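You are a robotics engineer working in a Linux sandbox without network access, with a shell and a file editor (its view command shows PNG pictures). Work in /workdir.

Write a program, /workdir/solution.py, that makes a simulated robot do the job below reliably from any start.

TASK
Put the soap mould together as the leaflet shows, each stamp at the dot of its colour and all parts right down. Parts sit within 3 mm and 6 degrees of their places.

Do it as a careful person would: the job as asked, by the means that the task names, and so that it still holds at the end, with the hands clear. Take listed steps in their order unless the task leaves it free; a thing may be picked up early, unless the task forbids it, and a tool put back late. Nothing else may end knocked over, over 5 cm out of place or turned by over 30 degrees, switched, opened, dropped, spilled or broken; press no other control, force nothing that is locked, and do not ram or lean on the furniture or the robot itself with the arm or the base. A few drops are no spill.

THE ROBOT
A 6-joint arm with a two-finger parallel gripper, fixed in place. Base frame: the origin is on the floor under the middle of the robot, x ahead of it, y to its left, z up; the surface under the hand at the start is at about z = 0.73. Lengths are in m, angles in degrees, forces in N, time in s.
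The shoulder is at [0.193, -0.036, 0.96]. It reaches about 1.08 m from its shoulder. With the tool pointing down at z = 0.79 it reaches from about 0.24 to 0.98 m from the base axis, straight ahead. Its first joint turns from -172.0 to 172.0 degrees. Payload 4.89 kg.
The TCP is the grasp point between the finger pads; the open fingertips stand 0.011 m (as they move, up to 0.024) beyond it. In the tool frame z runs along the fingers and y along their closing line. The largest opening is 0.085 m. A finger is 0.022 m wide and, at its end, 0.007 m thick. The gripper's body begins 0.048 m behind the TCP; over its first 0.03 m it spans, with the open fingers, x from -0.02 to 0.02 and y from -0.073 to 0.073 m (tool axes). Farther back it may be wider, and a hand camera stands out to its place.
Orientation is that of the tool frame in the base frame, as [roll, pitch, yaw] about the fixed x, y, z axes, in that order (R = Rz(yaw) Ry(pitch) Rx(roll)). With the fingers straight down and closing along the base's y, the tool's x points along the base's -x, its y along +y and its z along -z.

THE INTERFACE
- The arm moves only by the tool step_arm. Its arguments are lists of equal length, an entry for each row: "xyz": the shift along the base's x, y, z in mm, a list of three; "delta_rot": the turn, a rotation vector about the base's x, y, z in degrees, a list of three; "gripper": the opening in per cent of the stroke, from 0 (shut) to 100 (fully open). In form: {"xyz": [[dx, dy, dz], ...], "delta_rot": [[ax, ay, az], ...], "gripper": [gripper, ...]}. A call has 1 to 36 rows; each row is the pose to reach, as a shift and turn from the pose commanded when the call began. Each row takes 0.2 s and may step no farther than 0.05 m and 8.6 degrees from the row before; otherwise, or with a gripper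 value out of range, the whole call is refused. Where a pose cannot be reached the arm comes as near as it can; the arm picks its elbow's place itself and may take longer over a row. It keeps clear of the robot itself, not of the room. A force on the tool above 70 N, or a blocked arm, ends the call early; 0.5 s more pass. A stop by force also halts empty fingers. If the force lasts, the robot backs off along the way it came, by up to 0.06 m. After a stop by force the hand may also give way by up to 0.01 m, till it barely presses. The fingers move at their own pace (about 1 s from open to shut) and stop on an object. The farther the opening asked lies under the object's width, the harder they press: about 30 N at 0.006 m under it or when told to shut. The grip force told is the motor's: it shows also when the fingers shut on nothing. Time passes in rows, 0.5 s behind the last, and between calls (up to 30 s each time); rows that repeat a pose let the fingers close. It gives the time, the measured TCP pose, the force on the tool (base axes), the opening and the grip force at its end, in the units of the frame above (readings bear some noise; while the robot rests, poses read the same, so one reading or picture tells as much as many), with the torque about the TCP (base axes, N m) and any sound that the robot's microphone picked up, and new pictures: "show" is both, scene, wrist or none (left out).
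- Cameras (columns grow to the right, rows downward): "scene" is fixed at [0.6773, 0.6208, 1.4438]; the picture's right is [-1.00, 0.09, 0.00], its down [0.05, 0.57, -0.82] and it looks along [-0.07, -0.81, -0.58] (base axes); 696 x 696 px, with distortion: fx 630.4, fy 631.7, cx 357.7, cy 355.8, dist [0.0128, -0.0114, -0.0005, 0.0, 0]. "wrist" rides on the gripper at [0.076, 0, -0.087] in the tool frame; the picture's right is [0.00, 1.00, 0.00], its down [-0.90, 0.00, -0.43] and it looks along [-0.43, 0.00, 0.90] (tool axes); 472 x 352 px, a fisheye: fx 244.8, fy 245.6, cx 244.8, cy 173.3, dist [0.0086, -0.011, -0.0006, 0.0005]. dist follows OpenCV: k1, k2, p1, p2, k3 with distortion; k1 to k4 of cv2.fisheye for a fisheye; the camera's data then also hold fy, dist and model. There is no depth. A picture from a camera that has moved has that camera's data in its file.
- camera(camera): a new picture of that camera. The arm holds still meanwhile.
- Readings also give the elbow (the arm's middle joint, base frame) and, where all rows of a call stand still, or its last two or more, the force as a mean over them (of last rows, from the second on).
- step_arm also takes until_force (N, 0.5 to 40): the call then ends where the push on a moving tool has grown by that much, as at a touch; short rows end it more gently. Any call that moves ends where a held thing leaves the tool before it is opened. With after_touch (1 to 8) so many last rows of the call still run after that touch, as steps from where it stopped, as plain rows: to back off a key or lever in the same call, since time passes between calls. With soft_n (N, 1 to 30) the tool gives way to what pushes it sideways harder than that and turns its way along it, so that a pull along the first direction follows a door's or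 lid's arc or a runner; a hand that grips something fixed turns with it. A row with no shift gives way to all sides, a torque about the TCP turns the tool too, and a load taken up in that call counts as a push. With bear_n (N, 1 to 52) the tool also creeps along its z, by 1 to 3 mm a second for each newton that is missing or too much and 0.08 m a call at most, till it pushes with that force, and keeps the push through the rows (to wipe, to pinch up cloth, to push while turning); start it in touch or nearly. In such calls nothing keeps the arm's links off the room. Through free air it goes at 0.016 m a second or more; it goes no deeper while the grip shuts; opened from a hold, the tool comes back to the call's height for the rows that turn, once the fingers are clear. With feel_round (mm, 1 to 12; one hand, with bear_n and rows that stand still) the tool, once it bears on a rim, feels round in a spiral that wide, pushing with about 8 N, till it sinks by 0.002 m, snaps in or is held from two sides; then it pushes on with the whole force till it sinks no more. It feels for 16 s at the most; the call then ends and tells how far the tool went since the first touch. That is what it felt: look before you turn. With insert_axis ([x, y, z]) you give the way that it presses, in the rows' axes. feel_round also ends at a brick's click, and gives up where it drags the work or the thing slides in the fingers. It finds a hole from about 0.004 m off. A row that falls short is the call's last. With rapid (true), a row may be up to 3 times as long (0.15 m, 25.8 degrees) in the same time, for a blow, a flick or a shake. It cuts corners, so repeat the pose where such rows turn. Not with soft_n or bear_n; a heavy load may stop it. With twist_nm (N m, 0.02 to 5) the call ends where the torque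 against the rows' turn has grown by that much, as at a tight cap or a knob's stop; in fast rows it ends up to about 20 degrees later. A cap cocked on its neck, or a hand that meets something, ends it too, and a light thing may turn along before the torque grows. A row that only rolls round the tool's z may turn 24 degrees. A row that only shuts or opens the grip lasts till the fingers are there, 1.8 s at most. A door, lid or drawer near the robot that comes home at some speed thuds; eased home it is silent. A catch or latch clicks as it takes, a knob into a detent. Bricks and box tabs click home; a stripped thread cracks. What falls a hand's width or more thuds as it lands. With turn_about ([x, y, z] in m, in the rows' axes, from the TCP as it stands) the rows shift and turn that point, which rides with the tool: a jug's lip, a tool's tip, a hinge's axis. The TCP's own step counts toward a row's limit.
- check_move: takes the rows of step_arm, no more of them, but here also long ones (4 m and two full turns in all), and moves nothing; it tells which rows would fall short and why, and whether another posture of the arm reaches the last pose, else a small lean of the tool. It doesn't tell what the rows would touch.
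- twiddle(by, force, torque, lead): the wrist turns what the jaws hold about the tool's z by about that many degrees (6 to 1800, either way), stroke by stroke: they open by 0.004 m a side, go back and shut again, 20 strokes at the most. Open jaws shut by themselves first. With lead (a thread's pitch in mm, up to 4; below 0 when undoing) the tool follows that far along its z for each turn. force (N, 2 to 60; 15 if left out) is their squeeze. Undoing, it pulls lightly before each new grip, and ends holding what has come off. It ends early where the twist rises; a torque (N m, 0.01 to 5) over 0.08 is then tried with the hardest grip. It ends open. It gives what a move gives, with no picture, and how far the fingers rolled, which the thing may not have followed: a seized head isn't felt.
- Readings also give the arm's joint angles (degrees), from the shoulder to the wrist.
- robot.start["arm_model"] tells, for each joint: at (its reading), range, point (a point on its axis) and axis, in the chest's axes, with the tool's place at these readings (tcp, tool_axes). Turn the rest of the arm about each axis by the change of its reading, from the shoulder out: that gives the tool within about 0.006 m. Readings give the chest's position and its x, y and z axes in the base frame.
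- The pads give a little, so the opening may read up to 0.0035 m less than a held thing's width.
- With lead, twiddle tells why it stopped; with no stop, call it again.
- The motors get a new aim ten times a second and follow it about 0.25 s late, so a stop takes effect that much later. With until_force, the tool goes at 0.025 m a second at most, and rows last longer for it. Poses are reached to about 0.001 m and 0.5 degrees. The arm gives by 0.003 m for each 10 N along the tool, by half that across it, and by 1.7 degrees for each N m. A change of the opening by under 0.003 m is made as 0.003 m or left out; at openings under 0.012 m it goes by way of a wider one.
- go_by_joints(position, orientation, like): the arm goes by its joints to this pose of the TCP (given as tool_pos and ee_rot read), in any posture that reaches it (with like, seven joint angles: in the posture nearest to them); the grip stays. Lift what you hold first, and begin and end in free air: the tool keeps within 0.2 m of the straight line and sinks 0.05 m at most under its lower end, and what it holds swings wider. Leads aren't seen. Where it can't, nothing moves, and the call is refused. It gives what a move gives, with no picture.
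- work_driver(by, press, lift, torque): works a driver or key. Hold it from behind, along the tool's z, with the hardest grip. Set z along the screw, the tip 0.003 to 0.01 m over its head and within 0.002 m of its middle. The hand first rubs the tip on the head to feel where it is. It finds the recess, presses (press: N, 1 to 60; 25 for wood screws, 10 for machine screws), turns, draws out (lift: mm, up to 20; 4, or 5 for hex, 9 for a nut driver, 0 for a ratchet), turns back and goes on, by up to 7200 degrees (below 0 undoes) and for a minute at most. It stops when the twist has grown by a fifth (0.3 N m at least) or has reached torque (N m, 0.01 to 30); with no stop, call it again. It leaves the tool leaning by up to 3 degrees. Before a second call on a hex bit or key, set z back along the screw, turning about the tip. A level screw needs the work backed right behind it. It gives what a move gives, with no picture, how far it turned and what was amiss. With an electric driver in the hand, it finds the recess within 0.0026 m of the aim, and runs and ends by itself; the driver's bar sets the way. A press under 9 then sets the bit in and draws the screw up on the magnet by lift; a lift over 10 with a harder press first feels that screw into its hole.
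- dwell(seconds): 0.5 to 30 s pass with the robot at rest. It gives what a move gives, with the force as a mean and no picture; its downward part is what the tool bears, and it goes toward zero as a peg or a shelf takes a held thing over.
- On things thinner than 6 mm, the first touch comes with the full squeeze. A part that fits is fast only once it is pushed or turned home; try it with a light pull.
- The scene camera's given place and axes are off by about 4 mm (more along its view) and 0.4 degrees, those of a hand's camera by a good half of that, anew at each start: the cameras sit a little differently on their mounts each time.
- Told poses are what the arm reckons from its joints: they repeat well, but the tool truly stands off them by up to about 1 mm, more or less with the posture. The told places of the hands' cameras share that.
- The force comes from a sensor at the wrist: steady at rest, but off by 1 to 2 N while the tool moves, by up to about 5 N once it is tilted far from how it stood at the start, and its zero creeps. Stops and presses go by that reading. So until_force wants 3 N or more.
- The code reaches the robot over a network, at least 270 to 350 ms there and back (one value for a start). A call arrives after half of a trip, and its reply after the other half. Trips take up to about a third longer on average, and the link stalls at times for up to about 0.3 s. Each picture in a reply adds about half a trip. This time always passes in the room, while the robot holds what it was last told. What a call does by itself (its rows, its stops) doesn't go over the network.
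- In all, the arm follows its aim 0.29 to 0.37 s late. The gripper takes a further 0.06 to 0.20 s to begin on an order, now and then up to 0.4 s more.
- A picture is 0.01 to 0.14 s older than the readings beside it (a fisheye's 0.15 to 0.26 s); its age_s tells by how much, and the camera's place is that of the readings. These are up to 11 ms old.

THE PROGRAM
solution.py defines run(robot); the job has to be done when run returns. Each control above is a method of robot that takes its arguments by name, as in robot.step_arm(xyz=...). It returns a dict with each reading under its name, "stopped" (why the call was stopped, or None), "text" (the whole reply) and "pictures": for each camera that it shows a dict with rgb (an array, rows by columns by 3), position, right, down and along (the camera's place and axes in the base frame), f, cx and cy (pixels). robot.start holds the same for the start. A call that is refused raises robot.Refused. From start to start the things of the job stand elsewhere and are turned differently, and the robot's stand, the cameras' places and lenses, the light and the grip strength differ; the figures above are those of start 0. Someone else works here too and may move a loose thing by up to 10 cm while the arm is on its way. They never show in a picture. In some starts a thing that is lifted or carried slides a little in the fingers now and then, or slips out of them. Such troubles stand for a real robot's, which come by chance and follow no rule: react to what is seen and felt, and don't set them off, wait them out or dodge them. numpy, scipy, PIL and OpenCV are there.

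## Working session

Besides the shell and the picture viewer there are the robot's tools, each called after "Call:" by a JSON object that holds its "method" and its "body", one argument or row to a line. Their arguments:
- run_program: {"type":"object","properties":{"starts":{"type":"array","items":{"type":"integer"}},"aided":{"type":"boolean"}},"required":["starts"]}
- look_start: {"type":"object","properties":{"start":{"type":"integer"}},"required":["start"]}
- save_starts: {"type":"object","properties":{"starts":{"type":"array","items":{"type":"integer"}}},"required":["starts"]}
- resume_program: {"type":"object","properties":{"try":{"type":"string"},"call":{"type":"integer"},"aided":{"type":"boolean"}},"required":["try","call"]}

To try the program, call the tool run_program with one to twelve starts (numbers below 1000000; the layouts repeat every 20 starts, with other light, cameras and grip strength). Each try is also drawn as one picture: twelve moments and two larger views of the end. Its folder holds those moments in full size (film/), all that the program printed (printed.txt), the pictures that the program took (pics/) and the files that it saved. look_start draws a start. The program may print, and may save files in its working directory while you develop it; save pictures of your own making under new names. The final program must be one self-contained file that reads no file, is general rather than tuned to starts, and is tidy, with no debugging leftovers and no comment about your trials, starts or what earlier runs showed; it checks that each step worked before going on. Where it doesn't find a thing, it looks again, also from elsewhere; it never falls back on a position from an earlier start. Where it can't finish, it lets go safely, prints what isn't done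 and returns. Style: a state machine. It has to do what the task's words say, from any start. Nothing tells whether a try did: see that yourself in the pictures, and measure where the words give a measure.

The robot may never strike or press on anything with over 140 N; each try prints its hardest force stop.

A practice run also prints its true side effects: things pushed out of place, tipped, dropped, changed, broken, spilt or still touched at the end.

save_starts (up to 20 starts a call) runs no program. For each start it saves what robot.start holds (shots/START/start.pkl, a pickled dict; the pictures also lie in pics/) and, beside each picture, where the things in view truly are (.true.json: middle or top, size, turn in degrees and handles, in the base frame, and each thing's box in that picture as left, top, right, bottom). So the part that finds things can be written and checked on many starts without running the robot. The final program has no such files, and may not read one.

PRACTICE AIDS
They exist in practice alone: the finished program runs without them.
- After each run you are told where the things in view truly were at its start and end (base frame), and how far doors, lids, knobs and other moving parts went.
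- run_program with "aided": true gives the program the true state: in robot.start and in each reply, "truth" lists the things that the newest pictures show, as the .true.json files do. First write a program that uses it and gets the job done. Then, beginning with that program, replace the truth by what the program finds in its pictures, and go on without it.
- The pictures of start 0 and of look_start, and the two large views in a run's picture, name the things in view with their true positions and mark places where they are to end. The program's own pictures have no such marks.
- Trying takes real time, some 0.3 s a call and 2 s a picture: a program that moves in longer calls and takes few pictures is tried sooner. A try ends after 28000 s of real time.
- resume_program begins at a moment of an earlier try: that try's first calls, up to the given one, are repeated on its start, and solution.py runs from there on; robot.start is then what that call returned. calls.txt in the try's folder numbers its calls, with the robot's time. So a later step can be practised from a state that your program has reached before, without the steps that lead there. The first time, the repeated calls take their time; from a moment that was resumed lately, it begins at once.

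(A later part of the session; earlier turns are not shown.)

```bash
cd /workdir; cat src/f_find.py; cat src/e_kit.py
```

```text
# ---------------------------------------------------------------- finding things

def disc(radius):
    return cv2.getStructuringElement(cv2.MORPH_ELLIPSE, (2 * radius + 1, 2 * radius + 1))


def colour_map(view, colours):
    smooth = cv2.GaussianBlur(view.rgb, (0, 0), 0.7)
    return sum(view.camera.chance(colour, smooth) for colour in colours)


def vote(views, maps, points):
    """The mean of the views' maps at the points; a single view counts half."""
    total, count = np.zeros(points.shape[:-1], np.float32), 0
    for view, values in zip(views, maps):
        rows, columns, seen = view.locate(points)
        total += values[rows, columns] * seen
        count = count + seen
    return total / np.maximum(count, min(2, len(views)))


class Plan:
    """A grid of level points round a frame's origin."""

    def __init__(self, frame, length, depth, cell):
        self.frame, self.cell = frame, cell
        self.low, self.size = np.array([-length / 2, -depth / 2]), (length // cell, depth // cell)
        self.local = grid(box(length, depth, 0), cell).reshape(*self.size, 3)
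        self.points = apply(frame, self.local)

    def read(self, values, points):
        cells = ((apply(inverse(self.frame), points)[..., :2] - self.low) // self.cell).astype(int)
        return values[tuple(np.clip(cells[..., a], 0, self.size[a] - 1) for a in (0, 1))]


class Table(Plan):
    """How far each place lies inside the table top, and how far from the tall things behind the bed."""

    def __init__(self, frame, views):
        super().__init__(frame, 1800, 1200, 6)
        share = vote(views, [colour_map(view, ("table", "board")) for view in views], self.points)
        under_bed = np.all(abs(self.local[..., :2]) < BED.size[:2] / 2 + 12, -1)
        plain, glimpsed = (ndimage.binary_opening(share > least, disc(2)) | under_bed for least in (0.6, 0.25))
        near = ndimage.binary_propagation(under_bed, mask=ndimage.binary_dilation(plain, disc(9)))
        bare = np.uint8(ndimage.binary_propagation(plain & near, mask=glimpsed))
        top = cv2.fillConvexPoly(np.zeros_like(bare), cv2.convexHull(cv2.findNonZero(bare)), 1) > 0
        low = ndimage.binary_fill_holes(cv2.morphologyEx(bare, cv2.MORPH_CLOSE, disc(14)))
        tall = np.logical_or.accumulate(~low & (self.local[..., 1] > 110), 1)
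        self.inside = ndimage.distance_transform_edt(top & ~tall) * self.cell
        self.room = ndimage.distance_transform_edt(~tall) * self.cell

    def mask(self, view):
        """The pixels of a view that have the table top behind them."""
        rows, columns, seen = view.locate(self.points[self.inside > 0])
        mask = np.zeros(view.usable.shape, np.uint8)
        mask[rows[seen], columns[seen]] = 1
        return cv2.morphologyEx(mask, cv2.MORPH_CLOSE, disc(12))


def flat_places(shape, colours, views, plan, count=1, ground=()):
    """The likeliest level places of a big flat thing, but for a half turn, each with its score."""
    maps = [colour_map(view, colours) - colour_map(view, ground) for view in views]
    seen = vote(views, maps, plan.points + UP * shape.solids[0, 1, 2])
    span = int(np.linalg.norm(shape.size) / 2 / plan.cell) + 6
    offsets = (np.indices((2 * span + 1,) * 2).transpose(1, 2, 0) - span) * plan.cell
    yaws, scores, places = range(0, 180, 3), [], []
    for yaw in yaws:
        beyond = np.max(abs(offsets @ turn("z", yaw)[:2, :2]) - shape.size[:2] / 2, -1)
        inner, outer = beyond < 0, (beyond > 0) & (beyond < 25)
        scores.append(cv2.filter2D(seen, -1, np.float32(inner / inner.sum() - outer / outer.sum())))
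    scores = np.array(scores)
    for _ in range(count):
        yaw, row, column = np.unravel_index(scores.argmax(), scores.shape)
        places.append((scores.max(), plan.frame @ shift(*plan.local[row, column]) @ turn("z", yaws[yaw])))
        scores[:, np.linalg.norm(plan.local - plan.local[row, column], axis=-1) < shape.size[:2].min()] = -1
    return places


def find_boards(views, table, known):
    """The two boards, told apart by their racks."""
    fits = []
    for _, place in flat_places(WALL_BOARD, ("board",), views, table, 2, ground=("table",)):
        tries = [Thing(shape, "board", place @ half) for shape in (STAMP_BOARD, WALL_BOARD) for half in HALF_TURNS]
        near = views_of(tries[0], views)
        for board in tries * bool(near):
            align([board], near, known, slack=LEVEL)
        fits.append([(credit(board, near, known), board) for board in tries])
    pairs = [pair for pair in itertools.product(*fits) if pair[0][1].shape is not pair[1][1].shape]
    return [board for worth, board in max(pairs, key=lambda pair: pair[0][0] + pair[1][0]) if worth > 0.05]


def read_dots(bed, views):
    """How well the bed's dots match the stamps' colours, and in which order they do so best."""
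    spots = apply(bed.pose, [grid(box(6, 6, 0), 2) + (x, DOT_Y, BED_TOP) for x in POCKETS])
    hues = unit(np.array([np.mean(TINTS[colour][:2], 0) for colour in STAMP_COLOURS]))
    likeness, count = np.zeros((4, 4)), np.full((4, 1), 1e-9)
    for view in views:
        rows, columns, seen = view.locate(spots)
        tints = tint(view.rgb[rows, columns].mean(1), view.camera.grey)
        weights = seen.all(1)[:, None] * np.linalg.norm(tints, axis=1, keepdims=True)
        likeness, count = likeness + weights * (unit(tints) @ hues.T), count + weights
    return max((np.mean((likeness / count)[range(4), order]), [STAMP_COLOURS[i] for i in order])
               for order in itertools.permutations(range(4)))


def views_of(thing, views, count=5):
    """The nearest views that show a good part of the thing."""
    points = apply(thing.pose, thing.shape.skin[::7])
    showing = [view for view in views if view.locate(points)[2].mean() > 0.35]
    return sorted(showing, key=lambda view: np.linalg.norm(view.pose[:3, 3] - thing.centre))[:count]


def credit(thing, views, others):
    """How well the views bear out the thing, from 0 to 1: its edges and its colour both count."""
    return edge_share(thing, views, others)[0] * colour_share(thing, views, others)[0] ** 2


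def support_gap(thing, others):
    """How far the thing floats above all that could carry it; negative where it sinks in."""
    gaps = [box_gaps((inverse(other.pose) @ thing.pose)[None], thing.shape.solids, other.shape.boxes)[0]
            for other in others]
    return min([lowest(thing.pose[None], thing.shape.solids)[0] - TABLE_Z, *gaps])


def pin_pose(head, way):
    """The pose of a pin whose shaft points that way from its head."""
    across = unit(np.cross(way, UP) + (1e-6, 0, 0))
    return pose(head, np.c_[across, np.cross(across, way), -way]) @ shift(*-PIN_HEAD)


def shaft_poses(pin, views, others, count=3):
    """The pin as it is, and turned about its head to where the views show something like its shaft."""
    head = apply(pin.pose, PIN_HEAD)
    rises = np.linspace(-1, 1, 6000)
    around = np.arange(len(rises)) * np.pi * (3 - np.sqrt(5))
    ways = np.c_[np.sqrt(1 - rises ** 2)[:, None] * np.c_[np.cos(around), np.sin(around)], rises]
    ways = ways[(rises < 0.5) & (head[2] + PIN_HEAD[2] * rises > TABLE_Z - 2)]
    points = head + ways[:, None] * np.arange(15, 58, 3.5)[:, None]
    total, number = 0, 0
    for view in views:
        side = unit(np.cross(ways[:, None], points - view.pose[:3, 3]))
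        picture = cv2.GaussianBlur(np.float32(view.rgb), (0, 0), 0.6)
        left, *inside, right = (blend(picture, view.pixels(apply(inverse(view.pose), points + side * offset)))
                                for offset in (-4.6, -1.5, 0, 1.5, 4.6))
        ridge = np.minimum(*(np.linalg.norm(np.array(inside) - flank, axis=-1) for flank in (left, right))).mean(0)
        seen = view.shows(points.reshape(-1, 3), others).reshape(ridge.shape)
        total, number = total + np.sum(seen * ridge / (ridge + 12), 1), number + seen.sum(1)
    scores = total / np.maximum(number, 0.6 * len(views) * points.shape[1])
    poses = [pin_pose(head, -pin.pose[:3, 2])]
    for _ in range(count):
        way = ways[scores.argmax()]
        scores[ways @ way > 0.97] = 0
        poses.append(pin_pose(head, way))
    return poses


def best_twin(thing, views, others):
    """Of the poses that look nearly alike the one that fits best; in doubt the more upright one."""
    poses = [thing.pose @ twin for twin in (STAND, *KINDS[thing.shape].twins)]
    twins = [thing.at(place) for place in (shaft_poses(thing, views, others) if thing.shape is PIN else poses)]
    for twin in twins:
        align([twin], views, others, NEAR)
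    return max(twins, key=lambda twin: credit(twin, views, others) + 0.05 * twin.pose[2, 2]
               + 0.06 * np.clip(support_gap(twin, others) + 1.5, -4, 0))


def slots_checked(wall, views, others):
    """The long wall or its half-turned twin, whichever explains more edges than chance would."""
    fits = [wall.at(wall.pose @ half) for half in HALF_TURNS]
    for fit in fits:
        align([fit], views, others, NEAR)
    shares, counts = np.array([edge_share(fit, views, others) for fit in fits]).T
    if DEBUG: print('   slots', shares, counts.round(), round(np.diff((shares - 0.3) * counts)[0] / max(counts.max(), 1), 2))
    return wall.at(wall.pose @ HALF_TURNS[np.argmax((shares - 0.3) * counts)])


def righted(thing, upward, views, others):
    """The thing turned till that direction points up, and fitted so."""
    frame = shift(*thing.heart)
    righting = pose(rotation=Rotation.align_vectors(UP, upward)[0].as_matrix())
    level = thing.at(frame @ righting @ inverse(frame) @ thing.pose)
    align([level], views, others, (3, 3, 2, 1.5), (2, 2, 2, 0.03, 0.03, 2), frame)
    return level


def levelled(thing, views, others):
    """The thing as it would rest on a level face, if the views bear that out about as well as its own pose."""
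    rests = PIN_RESTS if thing.shape is PIN else np.vstack([np.eye(3), -np.eye(3)])
    upward = max(rests @ thing.pose[:3, :3].T, key=lambda way: way[2])
    if upward[2] < np.cos(np.radians(20)):
        return thing
    level = righted(thing, upward, views, others)
    return level if credit(level, views, others) > 0.9 * credit(thing, views, others) else thing


def is_known(thing, others):
    return any(other.shape is thing.shape and np.linalg.norm(other.heart - thing.heart) < 9 for other in others)


def confirmed(thing, views, others, slack, least=0.28):
    """The thing with its pose refined if the views show it about where it is expected, else None."""
    thing, views = thing.at(thing.pose), views_of(thing, views)
    if not views or is_known(thing, others):
        return None
    align([thing], views, others, NEAR, slack)
    return thing if credit(thing, views, others) > least else None


class Search:
    """Finds things of known shape where several views agree on their colour."""
    FINE, HEIGHT = 2.5, 102

    def __init__(self, views, table, random):
        self.views, self.table, self.random, self.wanted = views, table, random, table.inside > 0
        heights = np.arange(table.cell / 2, self.HEIGHT, table.cell)
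        self.voxels = np.float32(table.points[self.wanted][:, None] + heights[:, None] * UP)
        self.ground = [colour_map(view, ("table", "board", "bed")) for view in views]
        self.on_table = [table.mask(view) for view in views]
        self.pixels = []
        for view in views:
            rows, columns, seen = view.locate(self.voxels)
            self.pixels.append(np.int32(np.where(seen, rows * view.rgb.shape[1] + columns, -1)))
        self.count = np.maximum(sum(np.uint8(pixels >= 0) for pixels in self.pixels), 2)

    def _maps(self, colour, known):
        """For each view: positive where the colour is not yet accounted for, negative on the ground."""
        maps = []
        for view, ground, on_table in zip(self.views, self.ground, self.on_table):
            taken = 1 - on_table if colour in ("wood", "white", "red") else np.zeros_like(on_table)
            for thing in known:
                if thing.colour == colour:
                    view.paint(taken, thing)
            maps.append(np.where(cv2.dilate(taken, disc(2)), 0, colour_map(view, (colour,)) - ground))
        return maps

    def _clusters(self, maps):
        """Groups of voxels that most views see in the colour, the weightiest first."""
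        votes = sum(np.append(cv2.dilate(values, disc(1)), 0)[pixels]
                    for values, pixels in zip(maps, self.pixels)) / self.count
        hull = np.zeros((*self.wanted.shape, votes.shape[1]), bool)
        hull[self.wanted] = votes > 0.45
        labels = ndimage.label(hull, np.ones((3, 3, 3)))[0][self.wanted]
        weights = np.bincount(labels.ravel(), np.maximum(votes, 0).ravel() ** 3)[1:]
        return [self.voxels[labels == label + 1] for label in np.argsort(-weights)[:6] if weights[label] > 3]

    def _climb(self, shape, rest, seeds, low, volume):
        """Random search for the pose that puts the shape's skin in the voted volume and its halo outside."""
        middle = shape.skin.mean(0)
        samples = np.float32(np.vstack([self.random.choice(shape.skin, 80), self.random.choice(shape.halo, 60)])
                             - middle)
        radii = np.sqrt(np.sum(shape.size ** 2) - shape.size ** 2) / 2
        centres = self.random.choice(seeds, 2500) + self.random.normal(0, 2, (2500, 3))
        turns = Rotation.from_euler("z", self.random.uniform(0, 7, (2500, 1))).as_matrix() @ rest[:3, :3]
        for spread in (6, 5, 4, 3, 2.5, 2, 1.5, 1, 0.7, 0):
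            below = (turns[:, 2] @ (corners(shape.solids) - middle).T).min(1)
            centres[:, 2] = np.maximum(centres[:, 2], TABLE_Z - below)
            cells = (samples @ np.float32(transposed(turns)) + np.float32(centres - low)[:, None]) / self.FINE
            values = volume.take(np.ravel_multi_index(np.int32(cells).T, volume.shape, mode="clip"))
            scores = values[:80].mean(0) - 0.4 * np.maximum(values[80:], 0).mean(0)
            best = np.repeat(np.argsort(-scores)[:30], 10)
            nudge = self.random.normal(0, spread, (300, 6)) * (np.arange(300) % 10 > 0)[:, None]
            centres = centres[best] + nudge[:, :3] * 0.7
            turns = turns[best] @ Rotation.from_rotvec(nudge[:, 3:] / radii).as_matrix()
        return scores.max(), pose(centres[0], turns[0]) @ shift(*-middle)

    def find(self, shape, colour, known):
        """One more thing of this shape and colour besides the known ones, or None."""
        maps = self._maps(colour, known)
        best, best_credit = None, 0.22
        for seeds in self._clusters(maps):
            bounds = np.array([seeds.min(0) - 15, seeds.max(0) + 15], float)
            counts = np.ceil((bounds[1] - bounds[0]) / self.FINE).astype(int)
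            bounds[1] = bounds[0] + counts * self.FINE
            if np.linalg.norm(bounds[1] - bounds[0]) < np.ptp(shape.skin, axis=0).max():
                continue
            points = np.float32(grid(bounds, self.FINE)).reshape(*counts, 3)
            near = [i for i, view in enumerate(self.views) if view.locate(seeds)[2].any()]
            volume = vote([self.views[i] for i in near], [maps[i] for i in near], points)
            guesses = [self._climb(shape, rest, seeds, bounds[0], volume) for rest in KINDS[shape].rests]
            for score, place in guesses:
                thing = Thing(shape, colour, place)
                views = views_of(thing, self.views)
                if score < max(0.1, 0.75 * max(s for s, _ in guesses)) or len(views) < 2:
                    continue
                align([thing], views, known)
                thing = best_twin(thing, views, known)
                worth = credit(thing, views, known)
                fresh = vote(self.views, maps, apply(thing.pose, shape.skin)).mean()
                if DEBUG: print('   ', KINDS[shape].name, colour, len(seeds), round(score, 2), 'credit', round(worth, 2), 'fresh', round(fresh, 2), thing.centre, thing.pose[2, :3], len(views))
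                if (worth > best_credit and fresh > 0.25 and support_gap(thing, known) < 12
                        and self.table.read(self.table.room, thing.centre) > 20):
                    best, best_credit = thing, worth
            if best_credit > 0.45:
                break
        return best


DEBUG = False


# ---------------------------------------------------------------- the kit

TABLE_Z = 730.0
STAND, FLIPPED, ON_X, ON_Y = np.eye(4), turn("x", 180), turn("y", 90), turn("x", 90)
ON_EITHER_X, ON_EITHER_Y = (ON_X, ON_X.T), (ON_Y, ON_Y.T)
HALF_TURNS = (STAND, turn("z", 180))


def about(height, rotation):
    """A turn about a point on the z axis."""
    return shift(z=height) @ rotation @ shift(z=-height)


@dataclass
class Kind:
    name: str
    rests: tuple = (STAND,)        # the ways it may be found lying
    twins: tuple = ()              # turns that leave it looking nearly the same
    stands: tuple = ()             # the ways it may be set down on the table
    grips: tuple = ()              # blocks of it that the jaws may take, and across which axis
    symmetries: tuple = HALF_TURNS
    entry: float = 0.0             # how deep it goes into its seat
    berth: tuple = (0, 0, 0)       # how far it keeps aside, off its neighbours, till it is nearly there
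    weight: float = 0.2


KINDS = {
    BED: Kind("mould bed"),
    STAMP_BOARD: Kind("stamp board"),
    WALL_BOARD: Kind("wall board"),
    STAMP: Kind("stamp", (STAND, ON_X, ON_Y), [about(9.25, FLIPPED)],
                (STAND, *ON_EITHER_X, FLIPPED), [(STAMP.solids[0], 1), (STAMP.solids[0], 0)],
                entry=5),
    LONG_WALL: Kind("long wall", (STAND, ON_Y), [about(22.5, turn(axis, 180)) for axis in "xyz"],
                    (STAND, *ON_EITHER_X, *ON_EITHER_Y), [(LONG_WALL.bounds, 1), (LONG_WALL.bounds, 2)],
                    symmetries=(STAND,), entry=5, berth=(0, -2, 0), weight=1.5),
    SHORT_WALL: Kind("short wall", (STAND, ON_X, ON_Y), [about(20, FLIPPED)],
                     (STAND, *ON_EITHER_Y, *ON_EITHER_X), [(SHORT_WALL.bounds, axis) for axis in range(3)],
                     entry=40),
    DIVIDER: Kind("divider", (STAND, ON_X, ON_Y, FLIPPED), (), ON_EITHER_X,
                  [(box(4, 24, (20, 56)), 0), (DIVIDER.solids[0], 0),
                   (DIVIDER.solids[0], 1), (DIVIDER.solids[2], 1)], entry=40),
    YOKE: Kind("yoke", (STAND, ON_X, ON_Y, FLIPPED), (), (STAND, *ON_EITHER_Y, *ON_EITHER_X),
               [(YOKE.solids[0], 0), (YOKE.solids[0], 2)], entry=22, weight=1.0),
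    PIN: Kind("pin", (STAND, ON_Y), (), (ON_Y,),
              [(box(16.8, 10, (53.5, 69)), 0), (box(5.6, 7, (25, 53)), 0), (box(6, 6, (0, 71)), 2)],
              symmetries=[turn("z", angle) for angle in range(0, 360, 30)], entry=53.5),
}
STAMP_COLOURS = ("purple", "green", "yellow", "pink")
KIT = [(LONG_WALL, "wood", 2), *((STAMP, colour, 1) for colour in STAMP_COLOURS),
       (SHORT_WALL, "wood", 2), (YOKE, "yellow", 2), (PIN, "red", 4), (DIVIDER, "white", 3)]
RACK_PLACES = ([(DIVIDER, shift(x, 50, 12)) for x in (-65, 0, 65)]
               + [(PIN, shift(x, 130, 12)) for x in (-81, -27, 27, 81)])


def name_of(shape, colour):
    return (colour + " " if shape is STAMP else "") + KINDS[shape].name


@dataclass(eq=False)
class Seat:
    """A part's place on the bed, and the step of the leaflet that fills it."""
    step: int
    shape: Shape
    colour: str
    place: np.ndarray
    part: Thing = None
    doubts: int = 0
    askew: bool = False

    @property
    def name(self):
        return name_of(self.shape, self.colour)

    def poses(self, bed):
        return bed.pose @ self.place @ np.array(KINDS[self.shape].symmetries)

    def nearest(self, part, bed):
        """The pose in this seat that is turned least from the part's."""
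        return min(self.poses(bed), key=lambda place: gap_between(part.pose, place)[1])

    def misfit(self, part, bed):
        """How far the part is from this seat: aside (mm), too high at its worst corner (mm), turned (degrees)."""
        place = self.nearest(part, bed)
        offsets = apply(part.pose, corners(self.shape.bounds)) - apply(place, corners(self.shape.bounds))
        tilt = np.degrees(np.arccos(min(part.pose[2, 2], 1)))
        return np.array([np.linalg.norm(offsets.mean(0)[:2]), offsets[:, 2].max(),
                         tilt if self.shape is PIN else gap_between(part.pose, place)[1]])


def leaflet(dots):
    """The seats in the leaflet's order, given the colours of the dots along the bed."""
    wall_top = GROOVE_FLOOR + LONG_WALL.size[2]
    steps = [
        [(STAMP, colour, shift(x, 0, GROOVE_FLOOR)) for x, colour in zip(POCKETS, dots)],
        [(LONG_WALL, "wood", turn("z", angle) @ shift(0, -GROOVE_Y, GROOVE_FLOOR)) for angle in (180, 0)],
        [(PIN, "red", shift(x, y, wall_top - KINDS[PIN].entry))
         for y in (GROOVE_Y, -GROOVE_Y) for x in (-HOLE_X, HOLE_X)],
        [(SHORT_WALL, "wood", shift(x, 0, BED_TOP)) for x in (-END_X, END_X)],
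        [(DIVIDER, "white", shift(x, 0, BED_TOP)) for x in SLOTS],
        [(YOKE, "yellow", shift(x, 0, wall_top - KINDS[YOKE].entry)) for x in (-END_X, END_X)],
    ]
    return [Seat(number, *seat) for number, step in enumerate(steps) for seat in step]
```

```bash
cd /workdir; cat src/b_shapes.py | sed -n 60,171p; cat src/d_arm.py; cat dev/off.py; cat dev/ed.py
```

```text
                        break
            left[tuple(map(slice, low, high))] = False
            boxes.append([[t[i] for t, i in zip(ticks, end)] for end in (low, high)])
        return np.array(boxes)

    @staticmethod
    def _lines(cells, ticks, spacing):
        """The convex edges: their points, direction and the normals of both faces."""
        axes = np.eye(3)
        for axis, a, b in ((0, 1, 2), (1, 2, 0), (2, 0, 1)):
            padded = np.pad(cells, 1).transpose(axis, a, b)
            for i, j in np.ndindex(len(ticks[a]), len(ticks[b])):
                around = padded[:, i:i + 2, j:j + 2]
                convex = around.sum((1, 2)) == 1
                for start, end in np.flatnonzero(np.diff(convex.astype(int))).reshape(-1, 2):
                    ends = np.zeros((2, 3))
                    ends[:, axis] = ticks[axis][[start, end]] + (1, -1)
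                    ends[:, a], ends[:, b] = ticks[a][i], ticks[b][j]
                    signs = 1 - 2 * np.argwhere(around[start + 1])[0]
                    if ends[1, axis] > ends[0, axis]:
                        yield grid(ends, spacing), axes[axis], signs[0] * axes[a], signs[1] * axes[b]

    @staticmethod
    def _table(lines):
        """Point, direction, first normal, second normal and line number of every edge sample."""
        return [np.concatenate(column) for column in zip(*(
            [*np.broadcast_arrays(*line), np.full(len(line[0]), number)]
            for number, line in enumerate(lines)))]

    @staticmethod
    def surface(solids, grow, spacing):
        """Points on the outside of boxes that have grown by so much, and their normals."""
        grown, patches = solids + [[-grow], [grow]], []
        for solid, axis, end in itertools.product(grown, range(3), (0, 1)):
            face = solid.copy()
            face[:, axis] = solid[end, axis]
            if np.sort(face[1] - face[0])[1] > 3:
                patches.append(np.broadcast_arrays(grid(face, spacing), np.eye(3)[axis] * (2 * end - 1)))
        points, normals = np.concatenate(patches, 1)
        buried = np.all((points[:, None] > grown[:, 0] + 0.01) & (points[:, None] < grown[:, 1] - 0.01), 2).any(1)
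        return points[~buried], normals[~buried]

    def lines_from(self, eye):
        return self.lines

    def edges(self, eye):
        """The edge samples that the eye sees: point, direction, outward, on the outline, line number."""
        points, along, first, second, numbers = self.lines_from(eye)
        facing = sum((np.sum(normal * (eye - points), 1) > 0) * 1 for normal in (first, second))
        outward = first + second
        seen = np.flatnonzero(facing > 0)
        seen = seen[~screened(points[seen] + 0.03 * outward[seen], eye, self.boxes)]
        return points[seen], along[seen], outward[seen], facing[seen] == 1, numbers[seen]


class Round(Shape):
    """Cylinders (radius, bottom, top) about the z axis; the first is bare metal, the rest is coloured."""

    def __init__(self, cylinders, spacing=1.5):
        super().__init__([box(2 * r, 2 * r, (low, high)) for r, low, high in cylinders], spacing=spacing)
        self.cylinders = cylinders
        self.boxes = self.boxes * (0.7, 0.7, 1)
        coloured = self.solids[1:] * (0.71, 0.71, 1)
        self.skin, self.normals = self.surface(coloured, 0.05, 2 * spacing)
        self.halo = self.surface(coloured, 7, 2 * spacing)[0]

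    def lines_from(self, eye):
        toward = unit(eye * (1, 1, 0))
        side = np.cross(UP, toward)
        lines = []
        for radius, low, high in self.cylinders:
            for sign in (1, -1):
                points = grid(box(0, 0, (low, high)), self.spacing) + sign * radius * side
                lines.append((points, UP, sign * side + toward, sign * side - toward))
            for height, normal in ((low, -UP), (high, UP)):
                points, radial = circle(0, 0, height, radius, self.spacing)
                lines.append((points, np.cross(UP, radial), radial, normal))
        return self._table(lines)


def with_lead(x, y, top, lead=1.5, rise=2.0):
    """A block whose bottom edges are chamfered."""
    return [box(x, y, (rise, top)), box(x - 2 * lead, y - 2 * lead, (0, rise))]


POCKETS = (-72, -24, 24, 72)
SLOTS = (0, -48, 48)
BED_TOP, GROOVE_FLOOR, GROOVE_Y, HOLE_X, END_X, DOT_Y = 22, 17, 36, 124, 100, -55

BED = Shape([box(300, 130, (0, BED_TOP))],
            [box((x - 15.5, x + 15.5), 41, (GROOVE_FLOOR, BED_TOP)) for x in POCKETS]
            + [box(277, (y - 8.5, y + 8.5), (GROOVE_FLOOR, BED_TOP)) for y in (-GROOVE_Y, GROOVE_Y)],
            [(x, DOT_Y, BED_TOP, 7, 1) for x in POCKETS]
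            + [(x, y, GROOVE_FLOOR, 3.5, 1) for x in (-HOLE_X, HOLE_X) for y in (-GROOVE_Y, GROOVE_Y)],
            spacing=4)
STAMP = Shape([box(42, 54, (5, 13.5))] + with_lead(30, 40, 5), spacing=2)
LONG_WALL = Shape(with_lead(276, 16, 45),
                  [box((x - 2.5, x + 2.5), (3, 8), (0, 45)) for x in SLOTS]
                  + [box((x - 6.5, x + 6.5), y, (0, 45))
                     for x in (-END_X, END_X) for y in ((3, 8), (-8, -5.5))],
                  [(x, 0, z, 3.5, side) for x in (-HOLE_X, HOLE_X) for z, side in ((0, -1), (45, 1))],
                  spacing=3)
SHORT_WALL = Shape(with_lead(12, 65, 40, lead=2, rise=2.5), spacing=2)
DIVIDER = Shape(with_lead(4, 65, 40, lead=1) + [box(4, 24, (40, 56))], spacing=2)
YOKE = Shape([box(12, 94, (22, 32)), box(12, (42, 47), (0, 22)), box(12, (-47, -42), (0, 22))], spacing=2)
PIN = Round([(2.8, 2, 53.5), (8.4, 53.5, 68.5), (5.8, 68.5, 71)])
PIN_HEAD = np.array([0, 0, 61.0])
PIN_RESTS = np.array([UP, (0, 0.9945, 0.1045)])     # which way is up when it stands and when it lies
STAMP_BOARD = Shape([box(230, 290, (0, 12)), box(170, (10, 90), (12, 26)), box(200, (118, 142), (12, 37))],
                    spacing=6)
WALL_BOARD = Shape([box(230, 290, (0, 12))]
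                   + [box((75, 95), (y - 40, y + 40), (12, 24)) for y in (-70, 70)], spacing=6)
# ---------------------------------------------------------------- the arm

DOWN = turn("y", 180)


def tip_reach(opening):
    """How far the fingertips stand beyond the TCP; they swing forward as the jaws close."""
    return np.sqrt(57.5 ** 2 - (opening / 2 - 5.7) ** 2) - 33.0


def finger_boxes(opening, closed=None):
    """Boxes in the tool frame round the gripper, or round all that it sweeps while closing so far."""
    closed = opening if closed is None else closed
    inner, outer, tip, drawn_back = closed / 2, opening / 2, tip_reach(closed), tip_reach(opening)
    fingers = [box(width, (side * inner, side * (outer + thickness)), (drawn_back - back, tip - front))
               for width, thickness, front, back in ((22, 8, 0, 7), (22, 15, 6, 38), (36, 31, 38, 60))
               for side in (1, -1)]
    return np.array(fingers + [box(40, 2 * max(outer + 31, 62), (-95, tip - 62)), box(76, 86, (-160, -68))])


def hand_boxes(opening, closed=None, approach=0.0):
    """The gripper with its camera and its plug, drawn out backward by the length of an approach."""
    boxes = np.vstack([finger_boxes(opening, closed),
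                       [box((38, 90), 30, (-135, -79)), box((-70, -38), 38, (-170, -100))]])
    boxes[:, 0, 2] -= approach
    return boxes


def lowest(poses, boxes):
    return apply_each(poses, corners(boxes))[..., 2].min(1)


@dataclass
class Hand:
    """The gripper at an opening, with what it holds, in the tool frame."""
    opening: float
    load: Thing = None

    def least(self, measure, tools):
        """For each tool pose, the lesser of a measure of the gripper's boxes and of its load's."""
        values = measure(tools, hand_boxes(self.opening))
        return np.minimum(values, measure(tools @ self.load.pose, self.load.shape.solids)) if self.load else values


class Kinematics:
    """Closed-form model of the arm with the elbow up, its lengths taken from the robot's own data."""

    def __init__(self, start):
        model = start["arm_model"]
        points = np.array(model["point"]) * 1000
        side = np.array(model["axis"][1])
        self.base = np.array(start["chest position"]) * 1000 + points[0]
        self.upper, self.fore = (np.linalg.norm(np.cross(points[j] - points[i], side))
                                 for i, j in ((1, 3), (3, 4)))
        self.offset = (points[5] - points[0]) @ side
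        self.link = abs((points[6] - points[5]) @ np.array(model["axis"][5]))
        self.hand = (np.array(model["tcp"]) * 1000 - points[5]) @ np.array(model["axis"][6])
        limits = np.delete(np.array(model["range"]), 2, 0) + [4, -4]
        limits[0, 0], limits[2, 0], limits[4] = -106, 14, (25, 155)    # clear of its own body, never stretched out
        self.limits = np.radians(limits)

    def _plane(self, first):
        zero = np.zeros_like(first)
        return (np.stack([np.cos(first), np.sin(first), zero], -1),
                np.stack([-np.sin(first), np.cos(first), zero], -1))

    def solve(self, tools):
        """Joint angles for tool poses, and whether each pose is within reach."""
        across, axis = tools[..., :3, 0], tools[..., :3, 2]
        wrist = tools[..., :3, 3] - self.hand * axis - self.base
        radius = np.maximum(np.hypot(wrist[..., 0], wrist[..., 1]), self.offset)
        first = np.arctan2(wrist[..., 1], wrist[..., 0]) - np.arcsin(self.offset / radius)
        out, side = self._plane(first)
        link = unit(np.cross(axis, side))
        end = wrist - self.link * link
        far, high = np.sum(end * out, -1), end[..., 2]
        bend = np.arccos(np.clip((far ** 2 + high ** 2 - self.upper ** 2 - self.fore ** 2)
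                                 / (2 * self.upper * self.fore), -1, 1))
        second = np.arctan2(far, high) - np.arctan2(self.fore * np.sin(bend),
                                                    self.upper + self.fore * np.cos(bend))
        fourth = second + bend - np.arctan2(-link[..., 2], np.sum(link * out, -1))
        fifth = np.arccos(np.clip(np.sum(axis * side, -1), -1, 1))
        sixth = np.arctan2(np.sum(np.cross(across, link) * axis, -1), -np.sum(link * across, -1))
        joints = np.stack([first, second, bend, fourth, fifth, sixth], -1)
        within = np.all((joints > self.limits[:, 0]) & (joints < self.limits[:, 1]), -1)
        return joints, within & (far > 200)

    def reaches(self, tools):
        return self.solve(np.asarray(tools))[1]

    def _chain(self, joints):
        out, side = self._plane(joints[:, 0])
        _, second, bend, fourth, fifth, _ = joints.T[..., None]

        def leaning(angle):
            return np.sin(angle) * out + np.cos(angle) * UP

        elbow = self.base + self.upper * leaning(second)
        end = elbow + self.fore * leaning(second + bend)
        link = leaning(second + bend - fourth + np.pi / 2)
        axis = np.sin(fifth) * np.cross(side, link) + np.cos(fifth) * side
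        return elbow, end, end + self.offset * side, link, axis

    def tools(self, joints):
        _, _, knee, link, axis = self._chain(joints)
        across = -link * np.cos(joints[:, 5:]) - np.cross(axis, link) * np.sin(joints[:, 5:])
        tools = np.tile(np.eye(4), (len(joints), 1, 1))
        tools[:, :3] = np.stack([across, np.cross(axis, across), axis,
                                 knee + self.link * link + self.hand * axis], -1)
        return tools

    def balls(self, tools):
        """For each tool pose the centres of balls that enclose the forearm and the wrist, and their radii."""
        elbow, end, knee, link, axis = self._chain(self.solve(tools)[0])
        wrist = knee + self.link * link
        centres = np.stack([*np.linspace(elbow, end, 7), (end + knee) / 2, knee, knee - 20 * link,
                            wrist, wrist + 50 * axis, wrist + 95 * axis], 1)
        return centres, np.r_[np.full(10, 58.0), 52, 48, 44]

    def swing(self, start, end, bow=0.0):
        """Close-set poses from start to end as the joints would move, at an even slope and bowed inward."""
        first, last = self.solve(np.array([start, end]))[0]
        count = int(max(gap_between(start, end)[0] / 15, np.degrees(abs(last - first).max()) / 3, bow / 5)) + 1
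        shares = np.arange(1, count + 1) / count
        tools = self.tools(first + shares[:, None] * (last - first))
        tools[:, 2, 3] = start[2, 3] + shares * (end[2, 3] - start[2, 3])
        tools = moved(tools, self.inward(tools) * bow * np.sin(np.pi * shares)[:, None])
        tools[-1] = end
        return tools

    def inward(self, tools):
        return unit((self.base - tools[..., :3, 3]) * (1, 1, 0))


def straight(start, end, step):
    """Poses on the straight way to the end, so many mm apart; a degree counts as 5.5 mm."""
    twist = to_twist(inverse(start) @ end)
    length = max(np.linalg.norm(twist[:3]), np.degrees(np.linalg.norm(twist[3:])) * 5.5)
    count = int(length / step) + 1
    return [start @ from_twist(twist * (i + 1) / count) for i in range(count)]


class Arm:
    """Moves the tool along given poses, always reckoning from its latest readings."""

    def __init__(self, robot):
        self.robot = robot
        self.model = Kinematics(robot.start)
        self._read(robot.start)
        self.jaws = 85.0

    def _read(self, reply):
        rotation = Rotation.from_euler("xyz", reply["ee_rot"], degrees=True).as_matrix()
        self.tool = pose(np.array(reply["tool_pos"]) * 1000, rotation)
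        self.opening = reply["opening"] * 1000
        self.stopped = reply.get("stopped")

    def _step(self, rows, **options):
        turns = Rotation.from_matrix(rows[:, :3, :3] @ self.tool[:3, :3].T)
        self._read(self.robot.step_arm(xyz=(rows[:, :3, 3] - self.tool[:3, 3]).tolist(),
                                       delta_rot=turns.as_rotvec(degrees=True).tolist(),
                                       gripper=[self.jaws / 0.85] * len(rows), **options))

    def run(self, rows, **options):
        """Steps through the poses; says whether the last one was reached without a stop."""
        rows = [row for last, goal in zip([self.tool, *rows], rows) for row in straight(last, goal, 41)]
        for start in range(0, len(rows), 36):
            chunk = np.array(rows[start:start + 36])
            self._step(chunk, **options)
            distance, angle = gap_between(self.tool, chunk[-1])
            if self.stopped or distance > 5 or angle > 3:
                return False
        return True

    def go(self, target, step=20.0, **options):
        return self.run(straight(self.tool, target, step), **options)

    def follow(self, path):
        """Goes along close-set poses in the longest rows that are allowed."""
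        rows, last = [], self.tool
        for here, ahead in zip(path, [*path[1:], None]):
            if ahead is None or np.any(np.array(gap_between(last, ahead)) > (40, 7.2)):
                rows.append(here)
                last = here
        return self.run(rows)

    def set_jaws(self, opening):
        self.jaws = float(np.clip(opening, 0, 85))
        self._step(np.array([self.tool] * 2))


"""job_at(run,call): a Job restored offline from a log"""
exec(open('/workdir/dev/logs.py').read())
import os,time
_logs={}
def log(run):
    if run not in _logs: _logs.clear(); _logs[run]=read(run)
    return _logs[run]
def job_at(run,call):
    L=log(run); snap=L[call+1][3]
    class R: start=L[0]; Refused=RuntimeError
    job=Job(R()); st=[c for c in L[1:call+1] if c[0]=='step_arm'][-1]; job.arm._read(st[2]); job.arm.jaws=st[1]['gripper'][-1]*.85
    job.camera.mount=snap['mount']; job.camera.balance(snap['grey'])
    fn=f'/workdir/runs/{run}/table2.pkl'; fn=fn if os.path.exists(fn) else fn.replace('table2','table')
    job.table=Table.__new__(Table); job.table.__dict__=pickle.load(open(fn,'rb')); job.frame=job.table.frame
    T=things_of(snap); job.bed=T[0]; k=min(i for i,t in enumerate(T) if t.colour=='board')
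    job.boards=[t for t in T if t.colour=='board']; job.loose=[t for t in T[k:] if t.colour!='board']
    last=[t for t in L[-2][3]['things'] if t[0]=='stamp']; B=L[-2][3]['things'][0][2]
    job.seats=leaflet([t[1] for t in sorted(last,key=lambda t:(inverse(B)@t[2])[0,3])])
    for t in T[1:k]: min((s for s in job.seats if t.is_a(s.shape,s.colour)),key=lambda s:s.misfit(t,job.bed)[0]).part=t
    job.part=next((t for t,r in zip(T,snap['things']) if r[3]),None)
    if snap['held'] is not None: job.held=job.part.at(snap['held'])
    return job
def lean(P): return round(np.degrees(np.arccos(np.clip(-P[2,2],-1,1))))
def tell(job,p):
    job.part=p; t0=time.time(); m=job.planner().first_move(p)
    print(p.name,p.centre.round(),'up',p.pose[2,:3].round(1),'yaw',round(heading(p.pose)),*(['NONE takes',[len(g.costs) for g in job.planner().takes(p)]] if not m else [round(m.cost,1),'seat' if m.seat else 'TABLE',lean(p.pose@m.grasp),lean(m.target@m.grasp),'grasp at',m.grasp[:3,3].round(),'w',m.width,'slant',m.slant,'to',m.target[:3,3].round(),m.target[2,:3].round()]),'%.1fs'%(time.time()-t0))
    return m
def sub(p,*pairs):
    s=open(p).read()
    for a,b in pairs:
        assert a in s,(p,a[:60]); s=s.replace(a,b)
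    open(p,'w').write(s)
def between(p,a,b,new):
    s=open(p).read(); i=s.index(a); j=s.index(b,i) if b else len(s); open(p,'w').write(s[:i]+new+s[j:])
```

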